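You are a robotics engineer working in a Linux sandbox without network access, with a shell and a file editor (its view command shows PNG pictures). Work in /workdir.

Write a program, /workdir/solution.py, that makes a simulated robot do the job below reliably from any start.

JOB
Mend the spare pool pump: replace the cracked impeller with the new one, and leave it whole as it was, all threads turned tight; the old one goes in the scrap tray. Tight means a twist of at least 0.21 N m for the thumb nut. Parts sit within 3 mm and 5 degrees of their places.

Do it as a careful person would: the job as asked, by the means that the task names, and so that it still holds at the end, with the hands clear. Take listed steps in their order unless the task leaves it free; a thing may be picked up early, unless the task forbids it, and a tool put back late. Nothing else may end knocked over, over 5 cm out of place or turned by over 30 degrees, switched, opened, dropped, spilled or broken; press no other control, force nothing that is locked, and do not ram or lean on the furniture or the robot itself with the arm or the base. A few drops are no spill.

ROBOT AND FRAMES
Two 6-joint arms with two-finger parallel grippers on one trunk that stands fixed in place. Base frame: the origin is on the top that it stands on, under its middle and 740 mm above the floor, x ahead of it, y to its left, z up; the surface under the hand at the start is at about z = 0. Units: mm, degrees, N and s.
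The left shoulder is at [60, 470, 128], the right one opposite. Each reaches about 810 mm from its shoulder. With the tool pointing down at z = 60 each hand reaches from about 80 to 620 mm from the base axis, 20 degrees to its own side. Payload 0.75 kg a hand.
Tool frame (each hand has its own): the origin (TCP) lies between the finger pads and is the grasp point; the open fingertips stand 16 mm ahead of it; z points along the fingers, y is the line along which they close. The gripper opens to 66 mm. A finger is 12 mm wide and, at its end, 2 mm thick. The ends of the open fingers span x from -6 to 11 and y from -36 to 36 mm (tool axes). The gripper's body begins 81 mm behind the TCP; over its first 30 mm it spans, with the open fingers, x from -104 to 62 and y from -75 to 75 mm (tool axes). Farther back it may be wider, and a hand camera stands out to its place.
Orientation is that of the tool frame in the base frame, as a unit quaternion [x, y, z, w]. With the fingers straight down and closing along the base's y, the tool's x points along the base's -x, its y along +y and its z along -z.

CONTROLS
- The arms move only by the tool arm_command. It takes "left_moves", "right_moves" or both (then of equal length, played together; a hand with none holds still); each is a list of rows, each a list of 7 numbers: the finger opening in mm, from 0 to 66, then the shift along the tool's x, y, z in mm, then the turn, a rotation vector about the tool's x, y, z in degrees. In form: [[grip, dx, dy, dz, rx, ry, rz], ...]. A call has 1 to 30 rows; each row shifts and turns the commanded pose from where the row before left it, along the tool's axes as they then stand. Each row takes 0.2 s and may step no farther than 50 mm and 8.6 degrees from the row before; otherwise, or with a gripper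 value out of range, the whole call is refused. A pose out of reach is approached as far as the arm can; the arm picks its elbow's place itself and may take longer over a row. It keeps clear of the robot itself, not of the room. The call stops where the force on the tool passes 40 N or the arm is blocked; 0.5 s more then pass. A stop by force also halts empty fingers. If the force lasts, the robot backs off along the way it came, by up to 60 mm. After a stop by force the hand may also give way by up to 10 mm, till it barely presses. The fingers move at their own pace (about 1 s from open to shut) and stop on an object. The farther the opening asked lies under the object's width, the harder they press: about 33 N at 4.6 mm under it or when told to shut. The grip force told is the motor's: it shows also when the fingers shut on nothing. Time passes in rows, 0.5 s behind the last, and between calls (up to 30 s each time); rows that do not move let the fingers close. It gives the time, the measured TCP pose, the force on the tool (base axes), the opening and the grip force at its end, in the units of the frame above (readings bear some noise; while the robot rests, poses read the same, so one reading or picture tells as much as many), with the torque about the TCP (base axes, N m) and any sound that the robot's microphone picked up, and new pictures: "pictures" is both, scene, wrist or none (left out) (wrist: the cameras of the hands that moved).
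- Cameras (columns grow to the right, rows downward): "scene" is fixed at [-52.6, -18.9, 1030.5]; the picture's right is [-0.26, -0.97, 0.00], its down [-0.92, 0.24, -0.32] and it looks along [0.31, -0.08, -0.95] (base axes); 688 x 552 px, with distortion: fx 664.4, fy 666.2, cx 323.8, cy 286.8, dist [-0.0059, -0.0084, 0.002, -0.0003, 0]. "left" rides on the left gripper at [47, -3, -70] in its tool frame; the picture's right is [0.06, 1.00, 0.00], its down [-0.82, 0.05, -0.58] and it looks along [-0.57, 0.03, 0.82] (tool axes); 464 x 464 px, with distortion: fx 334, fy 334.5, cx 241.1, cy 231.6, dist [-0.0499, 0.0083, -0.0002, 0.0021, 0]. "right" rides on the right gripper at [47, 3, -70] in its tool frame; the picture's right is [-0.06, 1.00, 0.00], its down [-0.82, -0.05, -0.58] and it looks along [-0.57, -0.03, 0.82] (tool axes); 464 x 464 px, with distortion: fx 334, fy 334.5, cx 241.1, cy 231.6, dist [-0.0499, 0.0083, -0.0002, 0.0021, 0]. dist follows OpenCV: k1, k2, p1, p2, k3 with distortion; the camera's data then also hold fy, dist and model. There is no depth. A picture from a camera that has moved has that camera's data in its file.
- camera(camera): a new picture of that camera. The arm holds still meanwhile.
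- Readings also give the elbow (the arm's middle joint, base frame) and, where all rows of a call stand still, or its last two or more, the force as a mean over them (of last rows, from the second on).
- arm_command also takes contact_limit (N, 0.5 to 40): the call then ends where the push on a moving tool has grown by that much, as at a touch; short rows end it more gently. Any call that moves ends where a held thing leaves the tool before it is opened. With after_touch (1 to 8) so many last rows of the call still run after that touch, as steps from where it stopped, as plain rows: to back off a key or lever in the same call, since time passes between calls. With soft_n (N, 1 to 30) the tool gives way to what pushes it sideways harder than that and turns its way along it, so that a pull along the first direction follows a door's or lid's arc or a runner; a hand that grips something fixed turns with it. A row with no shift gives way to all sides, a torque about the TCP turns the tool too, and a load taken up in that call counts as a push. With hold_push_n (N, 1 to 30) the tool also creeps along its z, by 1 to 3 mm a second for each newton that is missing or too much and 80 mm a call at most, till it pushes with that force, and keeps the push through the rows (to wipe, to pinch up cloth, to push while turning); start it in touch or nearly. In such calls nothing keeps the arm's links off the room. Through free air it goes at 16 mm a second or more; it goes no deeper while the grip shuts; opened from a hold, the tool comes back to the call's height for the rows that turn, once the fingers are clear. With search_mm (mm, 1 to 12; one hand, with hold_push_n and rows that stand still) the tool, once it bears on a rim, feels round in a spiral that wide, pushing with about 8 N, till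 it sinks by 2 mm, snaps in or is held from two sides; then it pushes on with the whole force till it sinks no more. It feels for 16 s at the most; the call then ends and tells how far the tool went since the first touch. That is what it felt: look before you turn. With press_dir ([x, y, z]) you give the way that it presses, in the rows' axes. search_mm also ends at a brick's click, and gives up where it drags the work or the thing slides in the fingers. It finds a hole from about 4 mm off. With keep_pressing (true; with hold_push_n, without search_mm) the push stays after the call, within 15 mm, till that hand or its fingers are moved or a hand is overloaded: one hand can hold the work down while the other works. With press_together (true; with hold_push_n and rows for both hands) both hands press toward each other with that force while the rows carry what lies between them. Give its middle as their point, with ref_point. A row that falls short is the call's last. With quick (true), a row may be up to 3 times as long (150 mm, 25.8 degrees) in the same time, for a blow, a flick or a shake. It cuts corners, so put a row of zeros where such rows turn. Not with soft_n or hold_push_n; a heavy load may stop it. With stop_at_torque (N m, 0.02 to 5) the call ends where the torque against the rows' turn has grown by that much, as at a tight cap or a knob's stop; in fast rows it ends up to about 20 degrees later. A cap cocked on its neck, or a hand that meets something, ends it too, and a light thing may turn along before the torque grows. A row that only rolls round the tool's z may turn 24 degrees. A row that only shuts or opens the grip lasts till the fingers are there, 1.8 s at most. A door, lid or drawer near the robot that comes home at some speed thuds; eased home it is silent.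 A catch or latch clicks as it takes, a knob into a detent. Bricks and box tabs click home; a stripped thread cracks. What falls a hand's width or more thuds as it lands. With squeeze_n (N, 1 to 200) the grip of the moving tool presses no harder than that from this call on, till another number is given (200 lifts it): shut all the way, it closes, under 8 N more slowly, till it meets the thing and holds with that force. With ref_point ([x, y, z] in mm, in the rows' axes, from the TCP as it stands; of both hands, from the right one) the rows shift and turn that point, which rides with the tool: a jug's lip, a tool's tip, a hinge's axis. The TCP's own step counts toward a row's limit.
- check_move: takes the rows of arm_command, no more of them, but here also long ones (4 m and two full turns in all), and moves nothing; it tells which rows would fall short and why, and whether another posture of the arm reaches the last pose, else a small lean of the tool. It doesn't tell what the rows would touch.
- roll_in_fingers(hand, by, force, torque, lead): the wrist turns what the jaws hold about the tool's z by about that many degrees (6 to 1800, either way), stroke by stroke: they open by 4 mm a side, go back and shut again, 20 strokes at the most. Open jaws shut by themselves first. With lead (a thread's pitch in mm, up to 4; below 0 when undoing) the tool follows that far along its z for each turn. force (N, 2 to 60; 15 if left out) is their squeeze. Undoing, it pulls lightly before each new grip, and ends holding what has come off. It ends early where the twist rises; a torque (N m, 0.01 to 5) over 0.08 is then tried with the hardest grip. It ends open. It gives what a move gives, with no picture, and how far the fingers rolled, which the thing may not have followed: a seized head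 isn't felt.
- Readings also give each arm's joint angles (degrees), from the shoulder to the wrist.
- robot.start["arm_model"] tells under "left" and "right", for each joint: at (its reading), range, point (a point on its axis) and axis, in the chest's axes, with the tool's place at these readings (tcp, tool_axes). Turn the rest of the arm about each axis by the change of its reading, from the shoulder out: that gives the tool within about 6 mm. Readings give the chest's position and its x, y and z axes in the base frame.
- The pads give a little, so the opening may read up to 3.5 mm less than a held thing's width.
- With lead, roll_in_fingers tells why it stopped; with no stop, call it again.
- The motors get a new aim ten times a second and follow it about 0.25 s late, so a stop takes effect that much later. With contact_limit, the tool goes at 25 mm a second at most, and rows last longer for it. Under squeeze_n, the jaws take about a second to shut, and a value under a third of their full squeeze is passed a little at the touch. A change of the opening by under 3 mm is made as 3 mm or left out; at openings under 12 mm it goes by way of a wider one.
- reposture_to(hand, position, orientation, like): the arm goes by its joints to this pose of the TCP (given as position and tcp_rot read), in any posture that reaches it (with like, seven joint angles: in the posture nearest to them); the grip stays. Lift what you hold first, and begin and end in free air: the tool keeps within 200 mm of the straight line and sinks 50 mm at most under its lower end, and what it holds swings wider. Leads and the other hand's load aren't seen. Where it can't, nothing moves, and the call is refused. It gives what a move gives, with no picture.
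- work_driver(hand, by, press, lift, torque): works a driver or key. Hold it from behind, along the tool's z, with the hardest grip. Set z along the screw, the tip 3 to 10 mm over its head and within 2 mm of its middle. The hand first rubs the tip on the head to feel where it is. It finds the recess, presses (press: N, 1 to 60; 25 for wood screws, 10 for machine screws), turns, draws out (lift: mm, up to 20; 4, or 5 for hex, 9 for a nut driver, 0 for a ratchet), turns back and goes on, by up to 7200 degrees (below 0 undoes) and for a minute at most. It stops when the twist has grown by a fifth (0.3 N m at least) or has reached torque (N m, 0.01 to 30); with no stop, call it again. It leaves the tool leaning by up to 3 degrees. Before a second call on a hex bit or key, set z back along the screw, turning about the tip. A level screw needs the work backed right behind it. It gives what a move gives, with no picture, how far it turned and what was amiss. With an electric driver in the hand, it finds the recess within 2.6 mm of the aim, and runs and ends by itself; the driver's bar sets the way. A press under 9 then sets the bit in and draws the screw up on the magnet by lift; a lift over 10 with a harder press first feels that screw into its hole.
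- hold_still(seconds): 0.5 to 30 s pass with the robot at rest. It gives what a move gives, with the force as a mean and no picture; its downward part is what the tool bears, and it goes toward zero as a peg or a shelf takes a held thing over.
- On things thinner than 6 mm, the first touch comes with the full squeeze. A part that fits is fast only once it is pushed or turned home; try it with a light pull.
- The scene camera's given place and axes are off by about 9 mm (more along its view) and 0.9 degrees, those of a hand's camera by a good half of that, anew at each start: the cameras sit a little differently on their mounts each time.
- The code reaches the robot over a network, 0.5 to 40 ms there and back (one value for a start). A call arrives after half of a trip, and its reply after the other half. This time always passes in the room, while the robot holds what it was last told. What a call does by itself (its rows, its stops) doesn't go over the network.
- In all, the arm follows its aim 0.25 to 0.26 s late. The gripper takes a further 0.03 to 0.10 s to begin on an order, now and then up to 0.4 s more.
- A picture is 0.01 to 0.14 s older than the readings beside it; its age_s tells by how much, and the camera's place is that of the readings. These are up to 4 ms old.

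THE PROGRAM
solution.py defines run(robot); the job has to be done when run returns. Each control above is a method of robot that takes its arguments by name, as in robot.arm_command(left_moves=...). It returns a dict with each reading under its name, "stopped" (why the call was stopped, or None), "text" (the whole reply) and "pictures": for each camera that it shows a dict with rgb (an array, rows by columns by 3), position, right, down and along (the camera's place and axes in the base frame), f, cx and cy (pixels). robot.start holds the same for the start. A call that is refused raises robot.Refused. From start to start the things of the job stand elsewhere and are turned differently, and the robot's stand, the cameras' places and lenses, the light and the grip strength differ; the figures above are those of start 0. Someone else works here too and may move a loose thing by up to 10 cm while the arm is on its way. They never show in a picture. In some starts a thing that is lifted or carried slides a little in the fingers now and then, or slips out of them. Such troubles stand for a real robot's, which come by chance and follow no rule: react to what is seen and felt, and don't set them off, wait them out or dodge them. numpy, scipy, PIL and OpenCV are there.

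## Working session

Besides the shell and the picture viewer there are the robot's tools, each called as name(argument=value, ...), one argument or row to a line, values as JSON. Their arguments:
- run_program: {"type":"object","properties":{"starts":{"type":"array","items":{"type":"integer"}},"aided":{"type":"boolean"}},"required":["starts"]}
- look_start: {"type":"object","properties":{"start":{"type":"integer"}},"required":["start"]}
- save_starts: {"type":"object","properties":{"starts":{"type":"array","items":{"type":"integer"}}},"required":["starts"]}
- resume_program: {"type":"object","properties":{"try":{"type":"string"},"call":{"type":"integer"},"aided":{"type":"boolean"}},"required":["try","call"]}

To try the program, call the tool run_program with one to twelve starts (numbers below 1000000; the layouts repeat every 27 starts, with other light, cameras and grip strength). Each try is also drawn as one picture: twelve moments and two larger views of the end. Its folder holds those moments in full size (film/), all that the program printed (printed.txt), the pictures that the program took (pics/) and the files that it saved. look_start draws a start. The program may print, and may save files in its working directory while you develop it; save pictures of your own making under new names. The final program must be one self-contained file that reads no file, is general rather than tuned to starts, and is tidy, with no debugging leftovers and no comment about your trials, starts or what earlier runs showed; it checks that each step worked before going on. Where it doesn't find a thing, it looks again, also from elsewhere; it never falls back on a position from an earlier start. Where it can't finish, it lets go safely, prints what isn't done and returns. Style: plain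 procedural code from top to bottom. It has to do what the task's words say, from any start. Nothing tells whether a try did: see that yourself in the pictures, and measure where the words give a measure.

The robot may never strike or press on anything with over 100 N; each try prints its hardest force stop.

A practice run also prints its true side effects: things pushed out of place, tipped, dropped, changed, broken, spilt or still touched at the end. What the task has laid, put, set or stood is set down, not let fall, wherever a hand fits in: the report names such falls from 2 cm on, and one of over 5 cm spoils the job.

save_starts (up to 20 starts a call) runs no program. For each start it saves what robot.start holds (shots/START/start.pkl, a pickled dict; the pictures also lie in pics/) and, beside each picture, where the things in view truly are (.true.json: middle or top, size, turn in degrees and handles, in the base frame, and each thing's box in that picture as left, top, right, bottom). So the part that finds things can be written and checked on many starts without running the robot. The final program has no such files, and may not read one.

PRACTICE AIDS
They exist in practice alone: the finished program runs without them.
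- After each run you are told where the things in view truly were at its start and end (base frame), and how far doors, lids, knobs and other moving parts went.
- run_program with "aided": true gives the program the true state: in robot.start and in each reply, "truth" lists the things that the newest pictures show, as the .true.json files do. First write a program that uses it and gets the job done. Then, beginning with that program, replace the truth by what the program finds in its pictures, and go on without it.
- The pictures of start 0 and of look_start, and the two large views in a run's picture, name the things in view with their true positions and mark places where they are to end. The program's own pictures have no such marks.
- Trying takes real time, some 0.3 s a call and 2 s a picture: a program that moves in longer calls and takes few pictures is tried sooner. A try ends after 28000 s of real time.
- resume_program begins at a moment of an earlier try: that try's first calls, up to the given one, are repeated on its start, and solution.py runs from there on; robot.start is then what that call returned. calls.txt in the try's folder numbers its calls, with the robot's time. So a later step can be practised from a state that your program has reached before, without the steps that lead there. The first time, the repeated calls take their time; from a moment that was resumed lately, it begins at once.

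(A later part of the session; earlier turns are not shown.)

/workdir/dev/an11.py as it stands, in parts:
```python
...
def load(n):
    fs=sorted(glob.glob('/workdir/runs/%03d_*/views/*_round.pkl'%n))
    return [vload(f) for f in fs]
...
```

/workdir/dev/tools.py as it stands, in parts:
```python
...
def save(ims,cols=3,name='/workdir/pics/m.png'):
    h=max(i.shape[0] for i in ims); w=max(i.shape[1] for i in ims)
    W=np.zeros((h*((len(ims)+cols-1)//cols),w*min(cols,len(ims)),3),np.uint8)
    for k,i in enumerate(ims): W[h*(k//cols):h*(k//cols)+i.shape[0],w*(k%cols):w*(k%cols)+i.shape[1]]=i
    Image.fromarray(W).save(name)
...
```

```bash
cd /workdir/dev; ./final.py; cp ../solution.py bak/final_c.py; diff bak/final_b.py bak/final_c.py; grep -n "#" ../solution.py | grep -v "# ------"; grep -n "open(\|pickle\|truth\|/workdir" ../solution.py
```

```text
unused: ['run']
undefined: set()
unused locals match {'score'}
1661 lines; longest 120 False False
252,254c252,254
< def set_grip(robot, hand, opening, **options):
<     ARM[hand]["grip"] = float(opening)
<     return call(robot, "arm_command", **{hand + "_moves": [[float(opening), 0, 0, 0, 0, 0, 0]]}, **options)
---
> def set_grip(robot, hand, width, **options):
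>     ARM[hand]["grip"] = float(width)
>     return call(robot, "arm_command", **{hand + "_moves": [[float(width), 0, 0, 0, 0, 0, 0]]}, **options)
350c350
<     is_red, found = redness(view) > 0.33, []
---
>     reddish, found = redness(view) > 0.33, []
356,358c356,358
<         ring = cv2.dilate(hole, np.ones((5, 5), np.uint8)) > hole
<         level = np.median(red[ring])
<         if is_red[ring].mean() < 0.97 or np.percentile(red[ring], 4) < 0.75 * level or \
---
>         rim = cv2.dilate(hole, np.ones((5, 5), np.uint8)) > hole
>         level = np.median(red[rim])
>         if reddish[rim].mean() < 0.97 or np.percentile(red[rim], 4) < 0.75 * level or \
399,400c399,400
<             rise = gaussian_filter(slope[1] * outward[0] + slope[0] * outward[1], 1.5)
<             scores.append(np.sqrt(np.maximum(sample(rise, points + shifts[:, None]), 0)).mean(1))
---
>             across = gaussian_filter(slope[1] * outward[0] + slope[0] * outward[1], 1.5)
>             scores.append(np.sqrt(np.maximum(sample(across, points + shifts[:, None]), 0)).mean(1))
419,420c419,420
<     sight = rot @ (np.array([-0.57, 0, 0.82]) + above * np.array([0.82, 0, 0.58]))
<     return target - distance * sight / length(sight) - rot @ [47, 0, -70], rot
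---
>     ray = rot @ (np.array([-0.57, 0, 0.82]) + above * np.array([0.82, 0, 0.58]))
>     return target - distance * ray / length(ray) - rot @ [47, 0, -70], rot
454,455c454,455
<         for one, other in combinations(found, 2):
<             centre, yaw = at_height((one + other) / 2, 0), wrap(bearing(one - other) - 45, 90)
---
>         for one, across in combinations(found, 2):
>             centre, yaw = at_height((one + across) / 2, 0), wrap(bearing(one - across) - 45, 90)
603,607c603,605
< def in_sight(view, kind, at, rot):
<     """Which of a part's edge points the picture shows."""
<     points = at + kind["points"] @ rot.T
<     seen = inside(view, project(view, points), 5) & ~behind_fingers(view, points)
<     ray = (view["at"] - at) @ rot - kind["points"]
---
> def exposed(view, kind, at, rot):
>     """Which of a part's edge points its own body doesn't hide from the camera."""
>     ray, seen = (view["at"] - at) @ rot - kind["points"], True
609c607
<         rise = (top - kind["points"][:, 2]) / ray[:, 2]
---
>         below = (top - kind["points"][:, 2]) / ray[:, 2]
611,612c609,610
<         passing = kind["points"][:, :2] + np.clip(nearest, 0, np.maximum(rise, 0))[:, None] * ray[:, :2] - [x, y]
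<         seen &= (rise < 1e-4) | (np.linalg.norm(passing, axis=1) > radius - 0.1)
---
>         passing = kind["points"][:, :2] + np.clip(nearest, 0, np.maximum(below, 0))[:, None] * ray[:, :2] - [x, y]
>         seen &= (below < 1e-4) | (np.linalg.norm(passing, axis=1) > radius - 0.1)
615a614,619
> def in_sight(view, kind, at, rot):
>     """Which of a part's edge points the picture shows."""
>     points = at + kind["points"] @ rot.T
>     return inside(view, project(view, points), 5) & ~behind_fingers(view, points) & exposed(view, kind, at, rot)
> 
> 
698a703,731
> def agreement(view, fields, points, tangents):
>     """How well a picture's edge fields run along the tangents at these points."""
>     pixels = project(view, points)
>     along = project(view, points + tangents) - pixels
>     angles = 2 * np.arctan2(along[..., 1], along[..., 0])
>     shares = sample(fields[0], pixels) * np.cos(angles) + sample(fields[1], pixels) * np.sin(angles)
>     return shares * inside(view, pixels)
> 
> 
> def spun_to_bosses(view, at, rot):
>     """The housing's rotation, spun till the tops and sides of its bosses lie on the picture's edges."""
>     fields = edge_fields(cv2.GaussianBlur(tones(view), (0, 0), 1.0), 2.0)
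> 
>     def merit(turn):
>         turned = rot @ rot_z(turn)
>         camera, curves = ((view["at"] - at) @ turned)[:2], []
>         for boss in BOSSES:
>             outward, half = bearing(boss), np.degrees(np.arccos(8.8 / max(length(camera - boss), 8.8)))
>             curves += [ring(3.65, 53.7, boss), ring(8.8, 53.7, boss, outward - 125, outward + 125)]
>             sides = [at_height(boss, 0) + 8.8 * rot_z(angle)[:, 0]
>                      for angle in bearing(camera - boss) + np.array([-half, half]) if abs(wrap(angle - outward)) < 125]
>             curves += [line(side + 14 * UP, side + 52 * UP) for side in sides]
>         bosses = shape("bosses", curves, HOUSING["solids"])
>         shares = agreement(view, fields, at + bosses["points"] @ turned.T, bosses["tangents"] @ turned.T)
>         return shares[exposed(view, bosses, at, turned)].sum() - 0.1 * abs(turn) - 2 * (turn != 0)
> 
>     return rot @ rot_z(max(np.arange(-40, 41) / 2, key=merit))
> 
> 
700,701c733,734
<     """The pose of a part between the fingers, which may have slid or swung from the supposed one, and the share
<     of its outline that lies on edges. From so near, a nut's and the housing's spin doesn't show."""
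---
>     """The pose of a part between the fingers, which may have slid, swung or spun from the supposed one, and the
>     share of its outline that lies on edges."""
706c739
<     for slides, swings in (([0], [0]), ([0, 4, 8, 12], [-16, -8, 0, 8, 16])):
---
>     for slides, swings in (([0], [0]), (np.arange(0, kind["height"] - kind["grip"] + 10, 4), [-16, -8, 0, 8, 16])):
708c741
<                   for turned in [to_matrix(swing * view["tool"][:, 1]) @ rot for swing in swings]]
---
>                   for turned in [to_matrix(angle * view["tool"][:, 1]) @ rot for angle in swings]]
713a747,748
>         if kind is HOUSING:
>             best = refine(view, kind, best[0], spun_to_bosses(view, *best[:2]), axes, spread)
734,735c769,770
<         edges, onward, skin = [at[:, None] + points @ rot.transpose(0, 2, 1) for points in
<                                (kind["points"][::3], (kind["points"] + kind["tangents"])[::3], HOUSING_SKIN)]
---
>         edges, tangents, skin = [points @ rot.transpose(0, 2, 1)
>                                  for points in (kind["points"][::3], kind["tangents"][::3], HOUSING_SKIN)]
737,742c772,773
<         for view, (cosine, sine), light in zip(views, fields, lights):
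<             pixels = project(view, edges)
<             along = project(view, onward) - pixels
<             angles = 2 * np.arctan2(along[..., 1], along[..., 0])
<             agreement = sample(cosine, pixels) * np.cos(angles) + sample(sine, pixels) * np.sin(angles)
<             total -= np.mean(agreement * inside(view, pixels), 1)
---
>         for view, field, light in zip(views, fields, lights):
>             total -= agreement(view, field, at[:, None] + edges, tangents).mean(1)
744c775
<                 pixels = project(view, skin)
---
>                 pixels = project(view, at[:, None] + skin)
839,841c870,872
< def clear_height(kind):
<     """How high the hand carries a part of this kind."""
<     return max(CLEAR_HEIGHT, 228.0 + kind["grip"])
---
> def clear_height(hold):
>     """How high the hand carries a part in this hold."""
>     return max(CLEAR_HEIGHT, 221.0 - hold[0] @ hold[1][:, 2])
850c881
<         poses = [(point, rot)] + ascent(hand, point, rot, clear_height(kind), 90)
---
>         poses = [(point, rot)] + ascent(hand, point, rot, clear_height(hold_for(kind, 0, 0)), 90)
867c898
<         raise Trouble("the %s hand was stopped on its way" % hand)
---
>         raise Trouble("the %s hand was stopped on its way (%s)" % (hand, NOW["stopped"]))
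1138a1170,1171
>     if check_hold(robot, hand, name) > 6 and part["where"] == "table":
>         raise Trouble("the %s has slid in the fingers" % name)
1140d1172
<     check_hold(robot, hand, name)
1144c1176
<     """Measures how the part sits in the fingers."""
---
>     """Measures how the part sits in the fingers; gives how far it has slid there."""
1151,1152c1183,1186
<     if quality > 0.45:
<         part["hold"] = hold
---
>     if quality <= 0.45:
>         return 0.0
>     before, part["hold"] = part["hold"], hold
>     return length(hold[0] - before[0] + kind["grip"] * (hold[1] - before[1])[:, 2])
1156c1190
<     """Goes down by depth in short stages, or until the hand has stalled and is held back by press."""
---
>     """Takes the held part down by depth in short stages, or until the hand has stalled and is held back by press."""
1158a1193,1194
>         if not holds(hand, ARM[hand]["held"]):
>             break
1165,1166c1201,1202
< def relax(robot, hand, keep=0.5):
<     """Takes the push off what the hand rests on."""
---
> def relax(robot, hand):
>     """Takes the push off what the hand rests on; the joints aren't led either way, so that it stays there."""
1168c1204,1206
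<     glide(robot, hand, at_height(point, true_pose(hand)[0][2] - keep), rot, 3)
---
>     q = joints_for(hand, at_height(point, true_pose(hand)[0][2] - 0.5), rot)
>     ARM[hand]["q"], ARM[hand]["lean"] = q, np.zeros(6)
>     play(robot, hand, [q])
1183,1184c1221,1222
<     part, kind = PARTS[name], PARTS[name]["kind"]
<     travel(robot, hand, *tool_for(at + 40 * UP, rot, part["hold"]), clear_height(kind))
---
>     part = PARTS[name]
>     travel(robot, hand, *tool_for(at + 40 * UP, rot, part["hold"]), clear_height(part["hold"]))
1191a1230,1231
>         check_hold(robot, hand, name)
>     if held_pose(hand, name)[0][2] - at[2] > 7:
1223c1263
<     at, rot, agreement = pose_on_pump([view for view in views if view], part["kind"])
---
>     at, rot, score = pose_on_pump([view for view in views if view], part["kind"])
1225c1265
<     if seated or agreement < (0.18 if part["kind"] is HOUSING else 0.28):
---
>     if seated or score < (0.18 if part["kind"] is HOUSING else 0.28):
1268c1308
<         spin = rot_z((0, 1, -1)[i % 3] * 70 / kind["radius"] * (kind is not NUT))
---
>         spin = rot_z((0, 1, -1)[i % 3] * 70 / kind["radius"] * (kind is IMPELLER or kind is HOUSING))
1280c1320
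<         if i % 4 == 3:
---
>         if i % 4 == 0:
1289c1329
<     travel(robot, hand, *tool_for(at_height(at, kind["entry"] + 13), rot, part["hold"]), clear_height(kind))
---
>     travel(robot, hand, *tool_for(at_height(at, kind["entry"] + 13), rot, part["hold"]), clear_height(part["hold"]))
1291a1332,1333
>     if kind is IMPELLER:
>         lower(robot, hand, 12 - lag(hand)[2], 12)
1301c1343
<     return seen and length(off[:2]) < 2.5 and off[2] < 1.6 and abs(wrap(turn, kind["fits"])) < 4
---
>     return seen and length(off[:2]) < 2.5 and off[2] < 1.6 and abs(wrap(turn, kind["fits"])) < 3.2
10:# The arms: links in mm, joints in degrees (the third of the seven read joints is rigid and left out).
554:# period: the turn after which its edges look the same; fits: that after which it fits its seat again;
555:# grip, width: the height and width of its hold; foot, entry: its foot's height when seated and when it first
556:# meets its guides; likeness: the agreement from which a match counts.
```

run_program(
  starts=[81,82,83,84,85,86,87,88,89,90,91,92],
)

```text
start 81: the program ran to its end; ended at 1483 s after 903 calls; force stops 0; side effects: none; picture: runs/068_start81/film.png
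truly, at the start (base frame, mm): new impeller middle [168.0, -18.0, 16.0], turned -116.0 degrees; pump diffuser middle [277.0, 106.0, 161.0], turned -90.0 degrees; pump housing middle [264.0, 106.0, 181.0], turned -90.0 degrees; thumb nut middle [232.0, 152.0, 202.0], turned -90.0 degrees; thumb nut middle [323.0, 152.0, 202.0], turned -90.0 degrees; thumb nut middle [232.0, 61.0, 202.0], turned -90.0 degrees; thumb nut middle [323.0, 61.0, 202.0], turned -90.0 degrees; cracked impeller middle [277.0, 106.0, 158.0], turned -90.0 degrees; spare scrap top [257.0, -244.0, 4.0], turned -90.0 degrees; scrap tray middle [257.0, -244.0, 15.0], turned -90.0 degrees; leaflet middle [478.0, -194.0, 133.0], turned -95.0 degrees
truly, at the end (base frame, mm): pump diffuser middle [277.0, 107.0, 161.0], turned -90.0 degrees; pump housing middle [264.0, 107.0, 181.0], turned -90.0 degrees; thumb nut middle [232.0, 61.0, 202.0], turned -64.0 degrees; thumb nut middle [323.0, 61.0, 202.0], turned 4.0 degrees; cracked impeller middle [258.0, -245.0, 20.0], turned -152.0 degrees; spare scrap top [257.0, -244.0, 4.0], turned -90.0 degrees; scrap tray middle [257.0, -244.0, 15.0], turned -90.0 degrees; leaflet middle [478.0, -194.0, 133.0], turned -95.0 degrees
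Mishap: the housing has slid in the fingers.
Mishap: the left hand was stopped on its way (stopped in row 5 (left hand): the held thing left the tool; the commanded pose is now the measured one).
The first nut is tight, at about 0.48 N m.
The third nut is tight, at about 0.45 N m.
The second nut is tight, at about 0.43 N m.
The fourth nut is tight, at about 0.38 N m.
The pump is mended.

start 82: the program ran to its end; ended at 1597 s after 973 calls; force stops 0; side effects: none; picture: runs/068_start82/film.png
truly, at the start (base frame, mm): new impeller middle [200.0, 110.0, 16.0], turned 84.0 degrees; pump diffuser middle [348.0, 106.0, 161.0], turned -90.0 degrees; pump housing middle [334.0, 106.0, 181.0], turned -90.0 degrees; thumb nut middle [303.0, 152.0, 202.0], turned -90.0 degrees; thumb nut middle [394.0, 152.0, 202.0], turned -90.0 degrees; thumb nut middle [303.0, 61.0, 202.0], turned -90.0 degrees; thumb nut middle [394.0, 61.0, 202.0], turned -90.0 degrees; spare scrap top [328.0, -244.0, 4.0], turned -90.0 degrees; scrap tray middle [328.0, -244.0, 15.0], turned -90.0 degrees
truly, at the end (base frame, mm): pump diffuser middle [348.0, 107.0, 161.0], turned -91.0 degrees; pump housing middle [334.0, 107.0, 181.0], turned -90.0 degrees; thumb nut middle [303.0, 152.0, 202.0], turned 9.0 degrees; thumb nut middle [394.0, 152.0, 202.0], turned 1.0 degrees; thumb nut middle [303.0, 61.0, 202.0], turned 27.0 degrees; thumb nut middle [394.0, 61.0, 202.0], turned 53.0 degrees; cracked impeller middle [327.0, -245.0, 20.0], turned -144.0 degrees; spare scrap top [328.0, -244.0, 4.0], turned -90.0 degrees; scrap tray middle [328.0, -244.0, 15.0], turned -90.0 degrees
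Mishap: the diffuser has slid in the fingers.
The first nut is tight, at about 0.43 N m.
The third nut is tight, at about 0.38 N m.
The second nut is tight, at about 0.40 N m.
The fourth nut is tight, at about 0.45 N m.
The pump is mended.

start 83: the program ran to its end; ended at 1862 s after 1055 calls; force stops 0; side effects: none; picture: runs/068_start83/film.png
truly, at the start (base frame, mm): new impeller middle [264.0, -77.0, 16.0], turned -75.0 degrees; pump diffuser middle [383.0, 71.0, 161.0], turned -90.0 degrees; pump housing middle [370.0, 71.0, 181.0], turned -90.0 degrees; thumb nut middle [338.0, 116.0, 202.0], turned -90.0 degrees; thumb nut middle [429.0, 116.0, 202.0], turned -90.0 degrees; thumb nut middle [338.0, 25.0, 202.0], turned -90.0 degrees; thumb nut middle [429.0, 25.0, 202.0], turned -90.0 degrees; spare scrap top [363.0, -279.0, 4.0], turned -90.0 degrees; scrap tray middle [363.0, -279.0, 15.0], turned -90.0 degrees
truly, at the end (base frame, mm): pump diffuser middle [383.0, 71.0, 161.0], turned -90.0 degrees; pump housing middle [370.0, 70.0, 181.0], turned -90.0 degrees; thumb nut middle [338.0, 116.0, 202.0], turned 13.0 degrees; thumb nut middle [429.0, 116.0, 202.0], turned -13.0 degrees; thumb nut middle [338.0, 25.0, 202.0], turned -13.0 degrees; thumb nut middle [429.0, 25.0, 202.0], turned -41.0 degrees; cracked impeller middle [364.0, -277.0, 20.0], turned -123.0 degrees; spare scrap top [363.0, -279.0, 4.0], turned -90.0 degrees; scrap tray middle [363.0, -279.0, 15.0], turned -90.0 degrees
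Mishap: the new impeller isn't where it was.
The first nut is tight, at about 0.40 N m.
The third nut is tight, at about 0.42 N m.
The second nut is tight, at about 0.39 N m.
The fourth nut is tight, at about 0.41 N m.
The pump is mended.

start 84: the program ran to its end; ended at 1641 s after 941 calls; force stops 0; side effects: none; picture: runs/068_start84/film.png
truly, at the start (base frame, mm): new impeller middle [212.0, -18.0, 16.0], turned 155.0 degrees; pump diffuser middle [348.0, 106.0, 161.0], turned -90.0 degrees; pump housing middle [334.0, 106.0, 181.0], turned -90.0 degrees; thumb nut middle [303.0, 152.0, 202.0], turned -90.0 degrees; thumb nut middle [394.0, 152.0, 202.0], turned -90.0 degrees; thumb nut middle [303.0, 61.0, 202.0], turned -90.0 degrees; thumb nut middle [394.0, 61.0, 202.0], turned -90.0 degrees; spare scrap top [328.0, -244.0, 4.0], turned -90.0 degrees; scrap tray middle [328.0, -244.0, 15.0], turned -90.0 degrees; leaflet middle [549.0, -198.0, 133.0], turned -103.0 degrees
truly, at the end (base frame, mm): pump diffuser middle [348.0, 107.0, 161.0], turned -90.0 degrees; pump housing middle [334.0, 107.0, 181.0], turned -90.0 degrees; thumb nut middle [303.0, 152.0, 202.0], turned 20.0 degrees; thumb nut middle [394.0, 152.0, 202.0], turned 1.0 degrees; thumb nut middle [303.0, 61.0, 202.0], turned 5.0 degrees; thumb nut middle [394.0, 61.0, 202.0], turned 17.0 degrees; cracked impeller middle [327.0, -244.0, 20.0], turned -126.0 degrees; spare scrap top [328.0, -244.0, 4.0], turned -90.0 degrees; scrap tray middle [328.0, -244.0, 15.0], turned -90.0 degrees; leaflet middle [549.0, -198.0, 133.0], turned -103.0 degrees
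Mishap: the left hand was stopped on its way (stopped in row 6 (left hand): the held thing left the tool; the commanded pose is now the measured one).
The first nut is tight, at about 0.47 N m.
The third nut is tight, at about 0.42 N m.
The second nut is tight, at about 0.39 N m.
The fourth nut is tight, at about 0.47 N m.
The pump is mended.

start 85: the program ran to its end; ended at 1930 s after 1159 calls; force stops 0; side effects: none; picture: runs/068_start85/film.png
truly, at the start (base frame, mm): new impeller middle [203.0, 17.0, 16.0], turned -28.0 degrees; pump housing middle [370.0, 71.0, 181.0], turned -90.0 degrees; thumb nut middle [338.0, 116.0, 202.0], turned -90.0 degrees; thumb nut middle [429.0, 116.0, 202.0], turned -90.0 degrees; thumb nut middle [338.0, 25.0, 202.0], turned -90.0 degrees; thumb nut middle [429.0, 25.0, 202.0], turned -90.0 degrees; spare scrap top [363.0, -279.0, 4.0], turned -90.0 degrees; scrap tray middle [363.0, -279.0, 15.0], turned -90.0 degrees
truly, at the end (base frame, mm): pump housing middle [369.0, 71.0, 181.0], turned -90.0 degrees; thumb nut middle [338.0, 116.0, 202.0], turned -26.0 degrees; thumb nut middle [429.0, 116.0, 202.0], turned -46.0 degrees; thumb nut middle [338.0, 25.0, 202.0], turned 7.0 degrees; thumb nut middle [429.0, 25.0, 202.0], turned -84.0 degrees; cracked impeller middle [362.0, -278.0, 20.0], turned -144.0 degrees; spare scrap top [363.0, -279.0, 4.0], turned -90.0 degrees; scrap tray middle [363.0, -279.0, 15.0], turned -90.0 degrees
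Mishap: the new impeller isn't in its seat.
The first nut is tight, at about 0.41 N m.
The third nut is tight, at about 0.50 N m.
The second nut is tight, at about 0.51 N m.
The fourth nut is tight, at about 0.46 N m.
The pump is mended.

start 86: the program ran to its end; ended at 1757 s after 1108 calls; force stops 0; side effects: none; picture: runs/068_start86/film.png
truly, at the start (base frame, mm): new impeller middle [190.0, -68.0, 16.0], turned -46.0 degrees; pump diffuser middle [348.0, -35.0, 161.0], turned -90.0 degrees; pump housing middle [334.0, -35.0, 181.0], turned -90.0 degrees; thumb nut middle [303.0, 10.0, 202.0], turned -90.0 degrees; thumb nut middle [394.0, 10.0, 202.0], turned -90.0 degrees; thumb nut middle [303.0, -81.0, 202.0], turned -90.0 degrees; thumb nut middle [394.0, -81.0, 202.0], turned -90.0 degrees; spare scrap top [328.0, -385.0, 4.0], turned -90.0 degrees; leaflet middle [528.0, -317.0, 133.0], turned -98.0 degrees; scrap tray middle [328.0, -385.0, 15.0], turned -90.0 degrees
truly, at the end (base frame, mm): pump diffuser middle [349.0, -36.0, 161.0], turned -91.0 degrees; pump housing middle [334.0, -36.0, 181.0], turned -90.0 degrees; thumb nut middle [303.0, 10.0, 202.0], turned 2.0 degrees; thumb nut middle [394.0, 10.0, 202.0], turned 4.0 degrees; thumb nut middle [303.0, -81.0, 202.0], turned -54.0 degrees; thumb nut middle [394.0, -81.0, 202.0], turned -34.0 degrees; cracked impeller middle [333.0, -390.0, 20.0], turned -84.0 degrees; spare scrap top [328.0, -385.0, 4.0], turned -90.0 degrees; scrap tray middle [328.0, -385.0, 15.0], turned -90.0 degrees; leaflet middle [528.0, -317.0, 133.0], turned -98.0 degrees
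Mishap: the diffuser doesn't go in.
The first nut is tight, at about 0.50 N m.
The third nut is tight, at about 0.40 N m.
The second nut is tight, at about 0.38 N m.
The fourth nut is tight, at about 0.43 N m.
The pump is mended.

start 87: the program ran to its end; ended at 1562 s after 894 calls; force stops 0; side effects: none; picture: runs/068_start87/film.png
truly, at the start (base frame, mm): new impeller middle [111.0, -115.0, 16.0], turned 162.0 degrees; pump housing middle [264.0, 35.0, 181.0], turned -90.0 degrees; thumb nut middle [232.0, 81.0, 202.0], turned -90.0 degrees; thumb nut middle [323.0, 81.0, 202.0], turned -90.0 degrees; thumb nut middle [232.0, -10.0, 202.0], turned -90.0 degrees; thumb nut middle [323.0, -10.0, 202.0], turned -90.0 degrees; spare scrap top [257.0, -315.0, 4.0], turned -90.0 degrees; leaflet middle [492.0, -287.0, 133.0], turned -82.0 degrees; scrap tray middle [257.0, -315.0, 15.0], turned -90.0 degrees
truly, at the end (base frame, mm): pump diffuser middle [277.0, 36.0, 161.0], turned -90.0 degrees; pump housing middle [263.0, 36.0, 181.0], turned -90.0 degrees; thumb nut middle [232.0, 81.0, 202.0], turned 19.0 degrees; thumb nut middle [323.0, 81.0, 202.0], turned -29.0 degrees; thumb nut middle [232.0, -10.0, 202.0], turned 39.0 degrees; thumb nut middle [323.0, -10.0, 202.0], turned -1.0 degrees; cracked impeller middle [250.0, -300.0, 20.0], turned -127.0 degrees; spare scrap top [257.0, -315.0, 4.0], turned -90.0 degrees; scrap tray middle [257.0, -315.0, 15.0], turned -90.0 degrees; leaflet middle [492.0, -287.0, 133.0], turned -82.0 degrees
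The first nut is tight, at about 0.44 N m.
The third nut is tight, at about 0.42 N m.
The second nut is tight, at about 0.47 N m.
The fourth nut is tight, at about 0.40 N m.
The pump is mended.

start 88: the program ran to its end; ended at 1606 s after 964 calls; force stops 0; side effects: none; picture: runs/068_start88/film.png
truly, at the start (base frame, mm): new impeller middle [268.0, -30.0, 16.0], turned -119.0 degrees; pump diffuser middle [348.0, 106.0, 161.0], turned -90.0 degrees; pump housing middle [334.0, 106.0, 181.0], turned -90.0 degrees; thumb nut middle [303.0, 152.0, 202.0], turned -90.0 degrees; thumb nut middle [394.0, 152.0, 202.0], turned -90.0 degrees; thumb nut middle [303.0, 61.0, 202.0], turned -90.0 degrees; thumb nut middle [394.0, 61.0, 202.0], turned -90.0 degrees; spare scrap top [328.0, -244.0, 4.0], turned -90.0 degrees; scrap tray middle [328.0, -244.0, 15.0], turned -90.0 degrees
truly, at the end (base frame, mm): pump housing middle [334.0, 107.0, 181.0], turned -90.0 degrees; thumb nut middle [303.0, 152.0, 202.0], turned 22.0 degrees; thumb nut middle [394.0, 152.0, 202.0], turned -69.0 degrees; thumb nut middle [303.0, 61.0, 202.0], turned -5.0 degrees; thumb nut middle [394.0, 61.0, 202.0], turned 24.0 degrees; cracked impeller middle [327.0, -240.0, 20.0], turned 147.0 degrees; spare scrap top [328.0, -244.0, 4.0], turned -90.0 degrees; scrap tray middle [328.0, -244.0, 15.0], turned -90.0 degrees
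The first nut is tight, at about 0.44 N m.
The third nut is tight, at about 0.42 N m.
The second nut is tight, at about 0.43 N m.
The fourth nut is tight, at about 0.41 N m.
The pump is mended.

start 89: the program ran to its end; ended at 1870 s after 1065 calls; force stops 0; side effects: none; picture: runs/068_start89/film.png
truly, at the start (base frame, mm): new impeller middle [192.0, 2.0, 16.0], turned 160.0 degrees; pump housing middle [370.0, 71.0, 181.0], turned -90.0 degrees; thumb nut middle [338.0, 116.0, 202.0], turned -90.0 degrees; thumb nut middle [429.0, 116.0, 202.0], turned -90.0 degrees; thumb nut middle [338.0, 25.0, 202.0], turned -90.0 degrees; thumb nut middle [429.0, 25.0, 202.0], turned -90.0 degrees; spare scrap top [363.0, -279.0, 4.0], turned -90.0 degrees; scrap tray middle [363.0, -279.0, 15.0], turned -90.0 degrees
truly, at the end (base frame, mm): pump housing middle [370.0, 71.0, 181.0], turned -90.0 degrees; thumb nut middle [338.0, 116.0, 202.0], turned -46.0 degrees; thumb nut middle [429.0, 116.0, 202.0], turned 18.0 degrees; thumb nut middle [338.0, 25.0, 202.0], turned 22.0 degrees; thumb nut middle [429.0, 25.0, 202.0], turned -83.0 degrees; cracked impeller middle [365.0, -281.0, 20.0], turned -173.0 degrees; spare scrap top [363.0, -279.0, 4.0], turned -90.0 degrees; scrap tray middle [363.0, -279.0, 15.0], turned -90.0 degrees
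The first nut is tight, at about 0.39 N m.
The third nut is tight, at about 0.43 N m.
Mishap: a place is out of the left arm's reach.
The second nut is tight, at about 0.44 N m.
The fourth nut is tight, at about 0.42 N m.
The pump is mended.

start 90: the program ran to its end; ended at 2029 s after 1149 calls; force stops 0; side effects: none; picture: runs/068_start90/film.png
truly, at the start (base frame, mm): new impeller middle [146.0, -81.0, 16.0], turned 54.0 degrees; pump housing middle [334.0, 35.0, 181.0], turned -90.0 degrees; thumb nut middle [303.0, 81.0, 202.0], turned -90.0 degrees; thumb nut middle [394.0, 81.0, 202.0], turned -90.0 degrees; thumb nut middle [303.0, -10.0, 202.0], turned -90.0 degrees; thumb nut middle [394.0, -10.0, 202.0], turned -90.0 degrees; spare scrap top [328.0, -315.0, 4.0], turned -90.0 degrees; scrap tray middle [328.0, -315.0, 15.0], turned -90.0 degrees; leaflet middle [540.0, -297.0, 133.0], turned -75.0 degrees
truly, at the end (base frame, mm): pump diffuser middle [348.0, 35.0, 161.0], turned -90.0 degrees; pump housing middle [335.0, 35.0, 181.0], turned -90.0 degrees; thumb nut middle [303.0, 81.0, 202.0], turned -20.0 degrees; thumb nut middle [394.0, 81.0, 202.0], turned 3.0 degrees; thumb nut middle [303.0, -10.0, 202.0], turned -21.0 degrees; thumb nut middle [394.0, -10.0, 202.0], turned -55.0 degrees; cracked impeller middle [333.0, -317.0, 20.0], turned -142.0 degrees; spare scrap top [328.0, -315.0, 4.0], turned -90.0 degrees; scrap tray middle [328.0, -315.0, 15.0], turned -90.0 degrees; leaflet middle [540.0, -297.0, 133.0], turned -75.0 degrees
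The first nut is tight, at about 0.43 N m.
The third nut is tight, at about 0.39 N m.
The second nut is tight, at about 0.42 N m.
The fourth nut is tight, at about 0.47 N m.
The pump is mended.

start 91: the program ran to its end; ended at 1532 s after 872 calls; force stops 0; side effects: none; picture: runs/068_start91/film.png
truly, at the start (base frame, mm): new impeller middle [203.0, 47.0, 16.0], turned 132.0 degrees; pump diffuser middle [348.0, 106.0, 161.0], turned -90.0 degrees; pump housing middle [334.0, 106.0, 181.0], turned -90.0 degrees; thumb nut middle [303.0, 152.0, 202.0], turned -90.0 degrees; thumb nut middle [394.0, 152.0, 202.0], turned -90.0 degrees; thumb nut middle [303.0, 61.0, 202.0], turned -90.0 degrees; thumb nut middle [394.0, 61.0, 202.0], turned -90.0 degrees; spare scrap top [328.0, -244.0, 4.0], turned -90.0 degrees; scrap tray middle [328.0, -244.0, 15.0], turned -90.0 degrees
truly, at the end (base frame, mm): pump diffuser middle [347.0, 106.0, 161.0], turned -91.0 degrees; pump housing middle [334.0, 107.0, 181.0], turned -90.0 degrees; thumb nut middle [303.0, 152.0, 202.0], turned 7.0 degrees; thumb nut middle [394.0, 152.0, 202.0], turned -30.0 degrees; thumb nut middle [303.0, 61.0, 202.0], turned 17.0 degrees; thumb nut middle [394.0, 61.0, 202.0], turned 72.0 degrees; cracked impeller middle [328.0, -244.0, 20.0], turned -153.0 degrees; spare scrap top [328.0, -244.0, 4.0], turned -90.0 degrees; scrap tray middle [328.0, -244.0, 15.0], turned -90.0 degrees
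The first nut is tight, at about 0.45 N m.
The third nut is tight, at about 0.41 N m.
The second nut is tight, at about 0.49 N m.
The fourth nut is tight, at about 0.38 N m.
The pump is mended.

start 92: the program ran to its end; ended at 1557 s after 926 calls; force stops 0; side effects: none; picture: runs/068_start92/film.png
truly, at the start (base frame, mm): new impeller middle [192.0, -68.0, 16.0], turned 140.0 degrees; pump housing middle [334.0, 106.0, 181.0], turned -90.0 degrees; thumb nut middle [303.0, 152.0, 202.0], turned -90.0 degrees; thumb nut middle [394.0, 152.0, 202.0], turned -90.0 degrees; thumb nut middle [303.0, 61.0, 202.0], turned -90.0 degrees; thumb nut middle [394.0, 61.0, 202.0], turned -90.0 degrees; spare scrap top [328.0, -244.0, 4.0], turned -90.0 degrees; scrap tray middle [328.0, -244.0, 15.0], turned -90.0 degrees; leaflet middle [525.0, -217.0, 133.0], turned -77.0 degrees
truly, at the end (base frame, mm): pump diffuser middle [348.0, 107.0, 161.0], turned -90.0 degrees; pump housing middle [334.0, 107.0, 181.0], turned -90.0 degrees; thumb nut middle [303.0, 152.0, 202.0], turned -22.0 degrees; thumb nut middle [394.0, 152.0, 202.0], turned -42.0 degrees; thumb nut middle [303.0, 61.0, 202.0], turned -19.0 degrees; thumb nut middle [394.0, 61.0, 202.0], turned 17.0 degrees; cracked impeller middle [331.0, -243.0, 20.0], turned -141.0 degrees; spare scrap top [328.0, -244.0, 4.0], turned -90.0 degrees; scrap tray middle [328.0, -244.0, 15.0], turned -90.0 degrees; leaflet middle [525.0, -217.0, 133.0], turned -77.0 degrees
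Mishap: the diffuser isn't in its seat.
The first nut is tight, at about 0.34 N m.
The third nut is tight, at about 0.44 N m.
The second nut is tight, at about 0.40 N m.
The fourth nut is tight, at about 0.49 N m.
The pump is mended.
```

```bash
cat /tmp/hid.py; cd /workdir; python3 /tmp/hid.py 068; ls runs/068_start81 runs/068_start81/film; ls runs/068_start81/pics | wc -l; cat dev/mont.py
```

```text
import sys,glob,os,re
import numpy as np
from PIL import Image, ImageDraw
run=sys.argv[1]
ims=[]
for d in sorted(glob.glob('/workdir/runs/%s_start*'%run)):
    fs=sorted(glob.glob(d+'/film/*.png')+glob.glob(d+'/film/*.jpg'))
    sc=[f for f in fs if Image.open(f).size[0]>600]
    im=Image.open(sc[-1]).convert('RGB').resize((464,372),Image.LANCZOS)
    ImageDraw.Draw(im).text((2,2),d.split('/')[-1]+' '+os.path.basename(sc[-1]),fill=(255,0,255))
    ims.append(im)
W=Image.new('RGB',(464*4,372*3))
for k,i in enumerate(ims): W.paste(i,(464*(k%4),372*(k//4)))
W.save('/workdir/pics/m.png')
runs/068_start81:
calls.txt
film
film.png
pics
printed.txt
solution.py

runs/068_start81/film:
00_0s.png
01_57s.png
02_97s.png
03_162s.png
04_227s.png
05_362s.png
06_504s.png
07_735s.png
08_877s.png
09_1082s.png
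10_1268s.png
11_1483s.png
260
#!/usr/bin/env python3
import sys
from PIL import Image, ImageDraw
# mont.py out cols scale files... ; file may have :x0,y0,x1,y1 crop
out,cols,scale=sys.argv[1],int(sys.argv[2]),float(sys.argv[3])
ims=[]
for f in sys.argv[4:]:
    crop=None
    if ':' in f: f,c=f.split(':'); crop=tuple(map(int,c.split(',')))
    im=Image.open(f).convert('RGB')
    if crop: im=im.crop(crop)
    im=im.resize((int(im.width*scale),int(im.height*scale)),Image.LANCZOS)
    d=ImageDraw.Draw(im); t=f.split('/')[-1][:-4]; d.rectangle((0,0,6*len(t)+4,12),fill=(0,0,0)); d.text((2,0),t,fill=(255,255,0))
    ims.append(im)
w=max(i.width for i in ims); h=max(i.height for i in ims)
W=Image.new('RGB',(w*min(cols,len(ims)),h*((len(ims)+cols-1)//cols)))
for k,i in enumerate(ims): W.paste(i,(w*(k%cols),h*(k//cols)))
W.save(out)
```

View /workdir/pics/m.png

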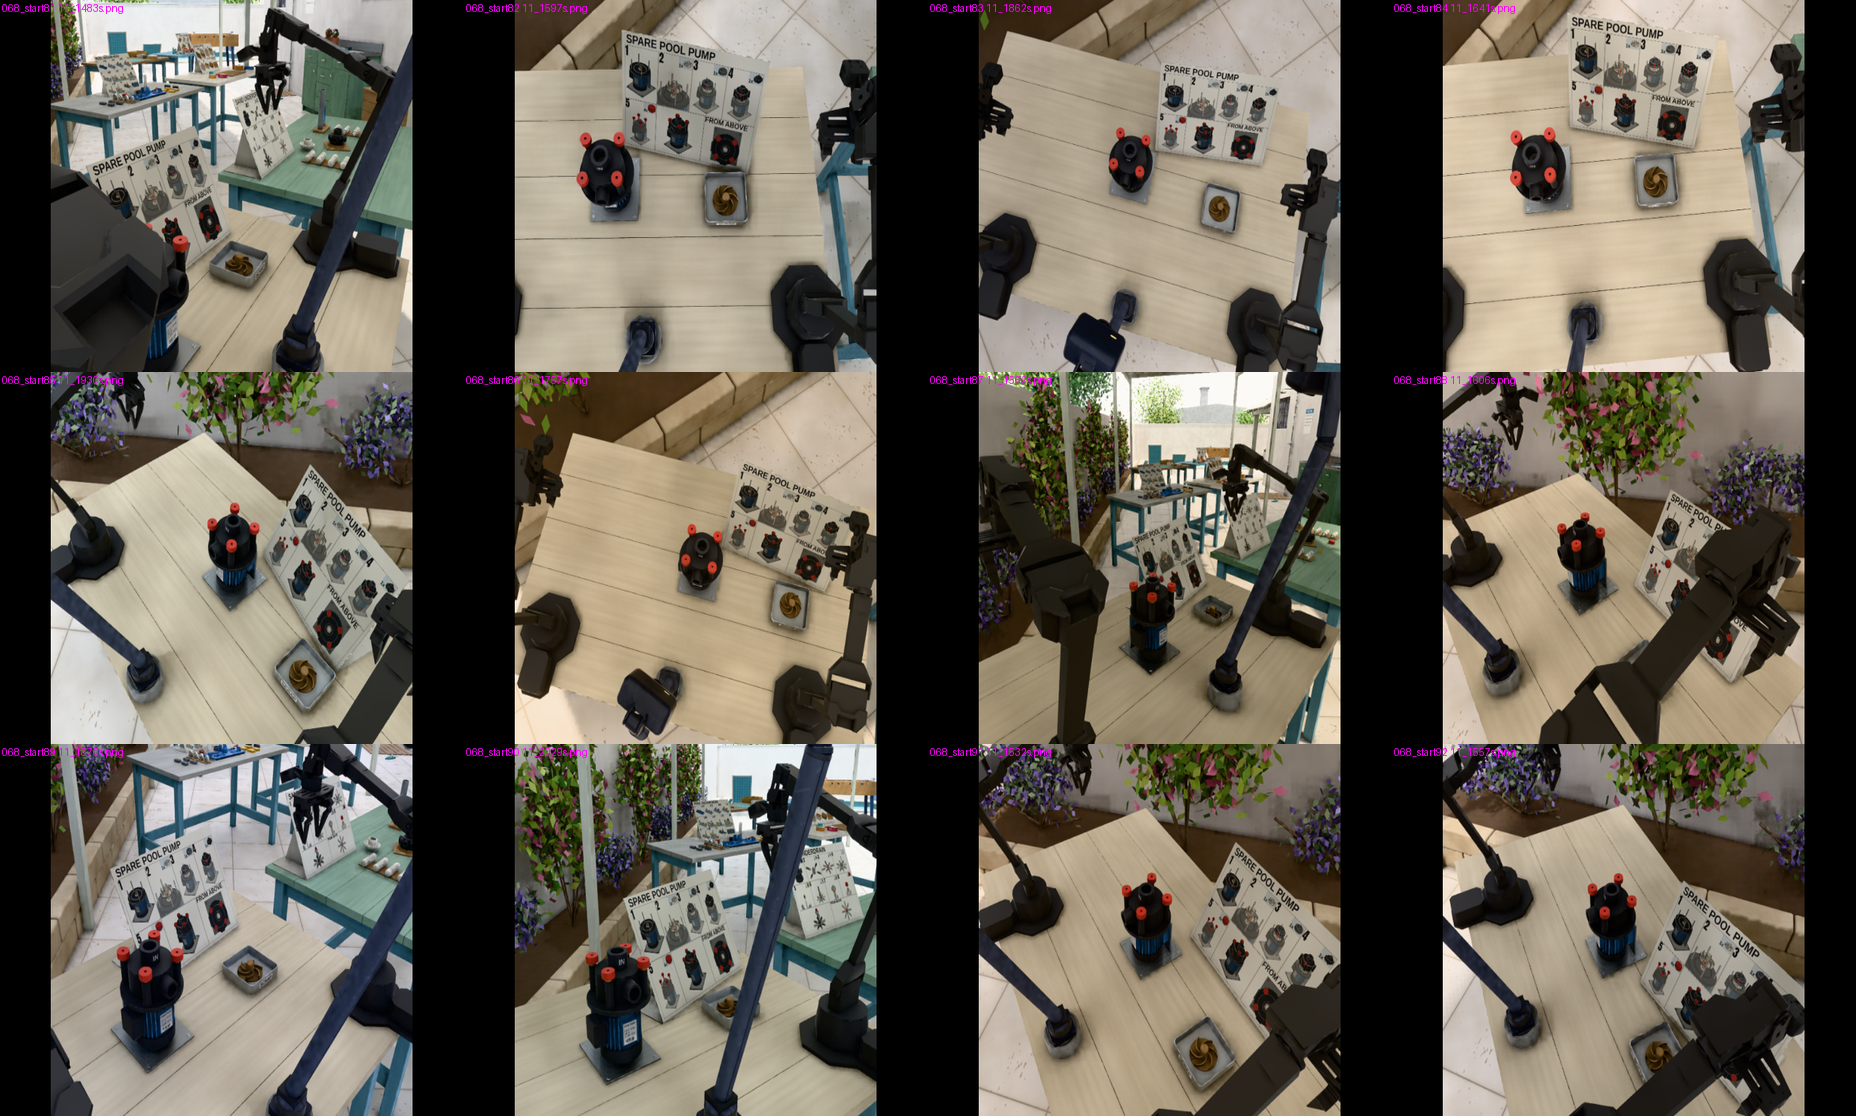

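```bash
cd /workdir/runs; ls 068_start81/pics | grep png | tr '\n' ' '; f=$(ls 068_start81/pics/*.json | tail -1); cat $f; echo; head -3 068_start81/calls.txt; cat 068_start81/printed.txt | head
```

```text
000_left.png 000_right.png 000_scene.png 004_left.png 006_left.png 009_left.png 011_left.png 014_left.png 016_left.png 019_left.png 021_left.png 024_left.png 026_left.png 029_left.png 031_left.png 034_left.png 036_left.png 042_right.png 044_right.png 047_right.png 049_right.png 051_right.png 054_right.png 056_right.png 059_right.png 061_right.png 064_right.png 067_right.png 069_right.png 072_right.png 074_right.png 078_left.png 082_left.png 110_left.png 130_left.png 132_left.png 135_left.png 160_left.png 178_left.png 180_left.png 184_left.png 208_left.png 226_left.png 228_left.png 231_left.png 264_left.png 282_left.png 284_left.png 287_left.png 291_left.png 293_left.png 311_left.png 313_left.png 317_left.png 322_left.png 325_left.png 343_left.png 345_left.png 348_left.png 351_left.png 354_left.png 374_left.png 379_right.png 381_right.png 385_right.png 390_right.png 392_right.png 410_right.png 413_right.png 417_left.png 422_left.png 426_left.png 428_left.png 440_left.png 454_left.png 457_left.png 461_left.png 465_left.png 467_left.png 485_left.png 487_left.png 491_left.png 494_left.png 500_left.png 503_left.png 509_left.png 514_left.png 516_left.png 519_left.png 521_left.png 525_right.png 527_right.png 529_right.png 531_right.png 536_left.png 539_left.png 540_left.png 542_left.png 546_left.png 552_left.png 554_left.png 583_left.png 585_left.png 590_left.png 596_left.png 598_left.png 613_left.png 617_left.png 673_left.png 676_left.png 679_left.png 685_left.png 687_left.png 704_left.png 707_left.png 764_left.png 766_left.png 771_left.png 775_left.png 777_left.png 793_left.png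 797_left.png 855_left.png 857_left.png 862_left.png 868_left.png 870_left.png 887_left.png 890_left.png 963_left.png {"position": [197.3, 91.8, 314.4], "right": [0.6975, 0.7141, -0.06], "down": [0.6133, -0.5515, 0.5655], "along": [0.3706, -0.4312, -0.8226], "f": 334.0, "cx": 241.1, "cy": 231.6, "fy": 334.5, "dist": [-0.0499, 0.0083, -0.0002, 0.0021, 0], "model": "radial", "age_s": 0.025}
1 4.2 s arm_command
2 8.3 s arm_command
3 9.0 s arm_command
Mishap: the housing has slid in the fingers.
Mishap: the left hand was stopped on its way (stopped in row 5 (left hand): the held thing left the tool; the commanded pose is now the measured one).
The first nut is tight, at about 0.48 N m.
The third nut is tight, at about 0.45 N m.
The second nut is tight, at about 0.43 N m.
The fourth nut is tight, at about 0.38 N m.
The pump is mended.
```

```bash
cd /workdir/runs/068_start81/pics; /workdir/dev/mont.py /workdir/pics/m.png 5 0.75 454_left.png 485_left.png 487_left.png 491_left.png 494_left.png 500_left.png 503_left.png 509_left.png 514_left.png 516_left.png 525_right.png 536_left.png 539_left.png 540_left.png 542_left.png 546_left.png 552_left.png 554_left.png 583_left.png 963_left.png
```

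```text
(no output)
```

View /workdir/pics/m.png

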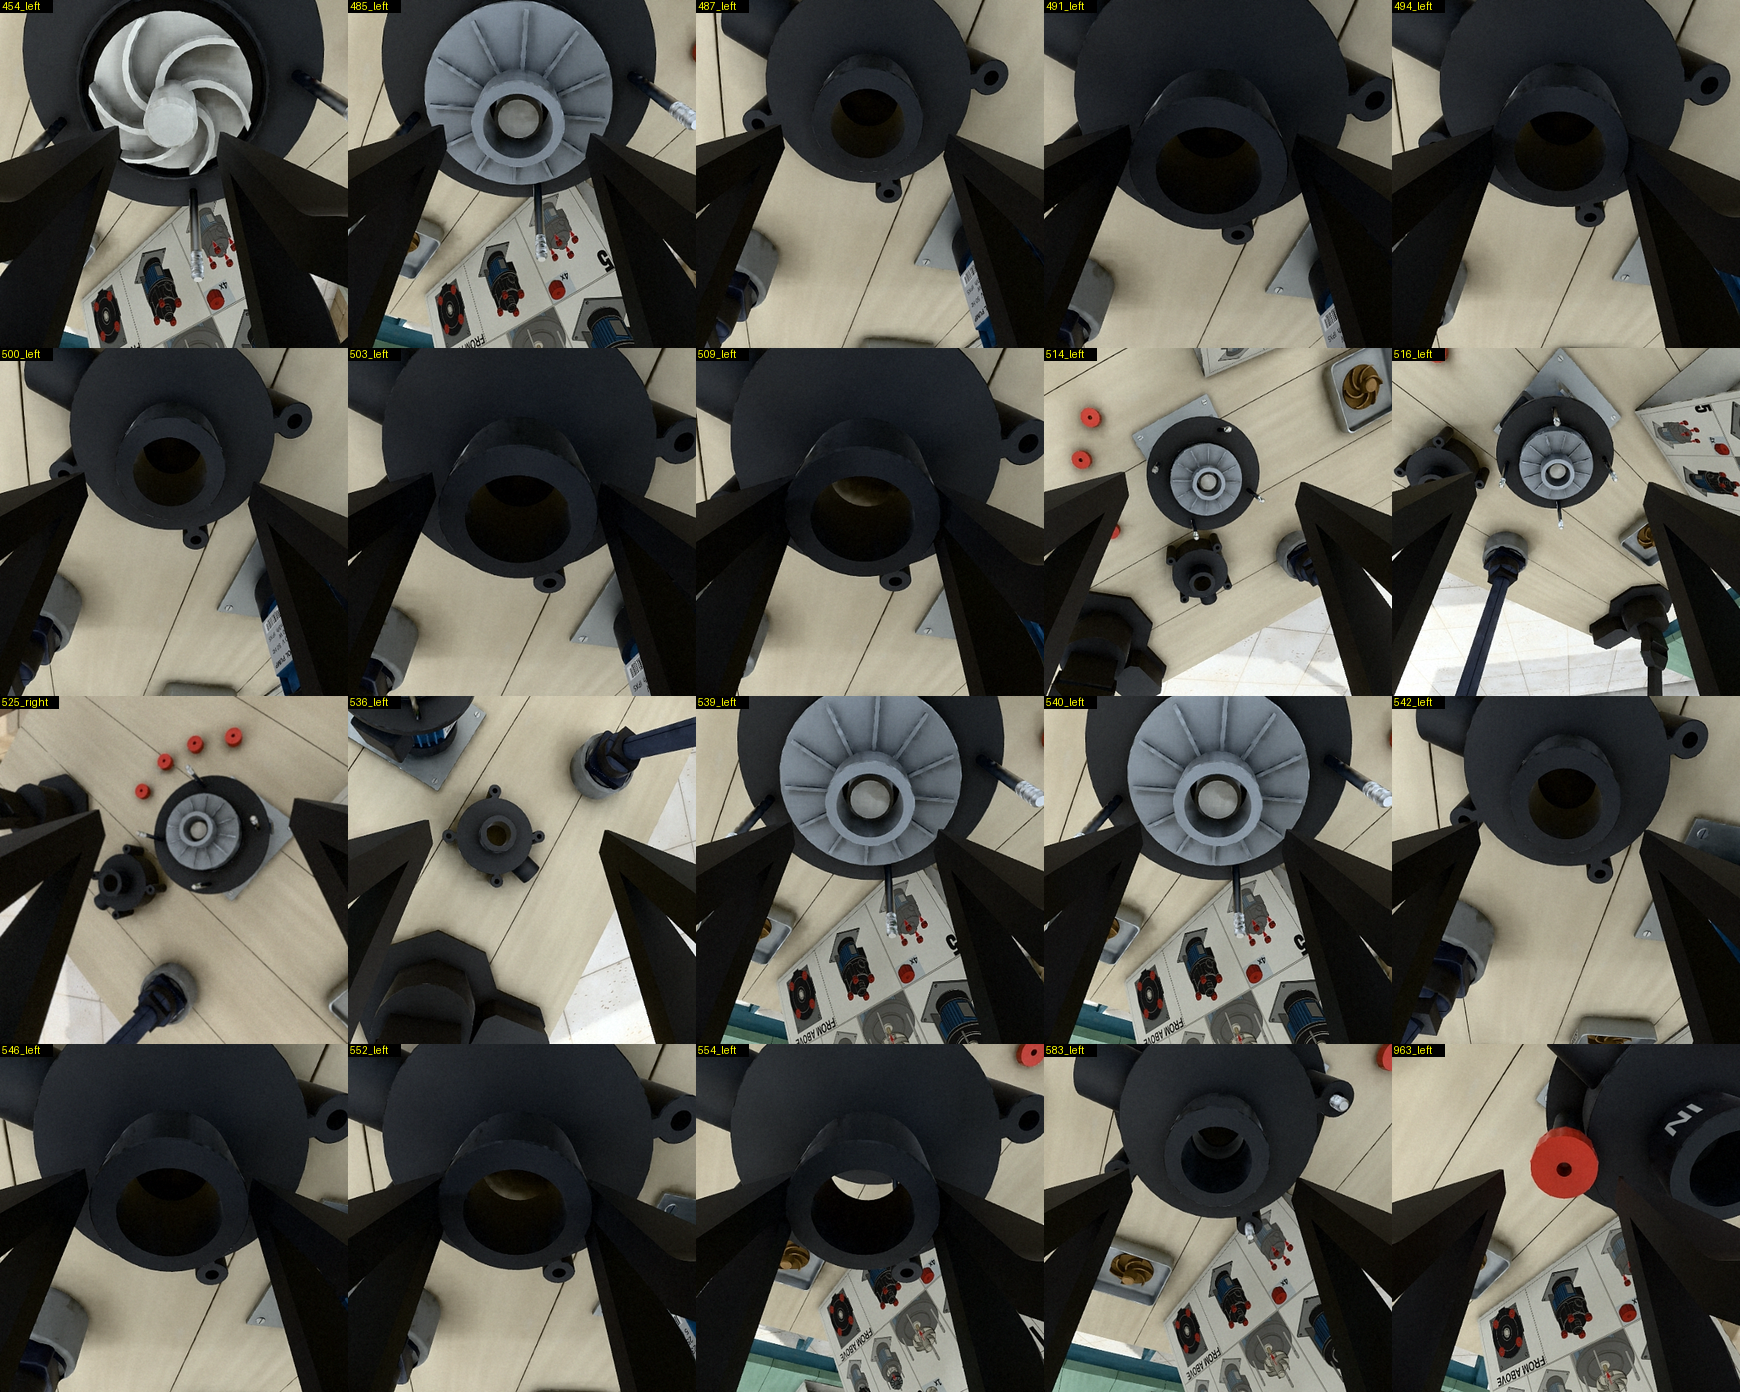

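```bash
cat > /tmp/hid2.py <<'EOF'
import sys,glob,json,os
import numpy as np
from PIL import Image, ImageDraw
run=sys.argv[1]; ims=[]
for d in sorted(glob.glob('/workdir/runs/%s_start*'%run)):
    fs=sorted([f for f in glob.glob(d+'/pics/*.png') if 'scene' not in f],key=lambda f:int(os.path.basename(f).split('_')[0]))
    J=[json.load(open(f[:-4]+'.json')) for f in fs]
    out=[]
    for i,(f,j) in enumerate(zip(fs[:-1],J)):
        z=j['position'][2]
        if 235<z<320 and J[i+1]['position'][2]<200:
            a=np.asarray(Image.open(f).convert('RGB')).astype(float)
            red=((a[...,0]-a[...,1:].max(2))/(a[...,0]+25)>0.4).mean()
            if red<0.015 and np.percentile(a[40:130,170:310].mean(2),60)>75: out.append(f)
    for f in out[-2:]:
        im=Image.open(f).convert('RGB').crop((40,0,440,330)).resize((300,248),Image.LANCZOS)
        ImageDraw.Draw(im).text((2,2),d.split('_')[-1]+' '+os.path.basename(f),fill=(255,0,255)); ims.append(im)
W=Image.new('RGB',(300*6,248*((len(ims)+5)//6)))
for k,i in enumerate(ims): W.paste(i,(300*(k%6),248*(k//6)))
W.save('/workdir/pics/m.png')
EOF
python3 /tmp/hid2.py 068
```

```text
(no output)
```

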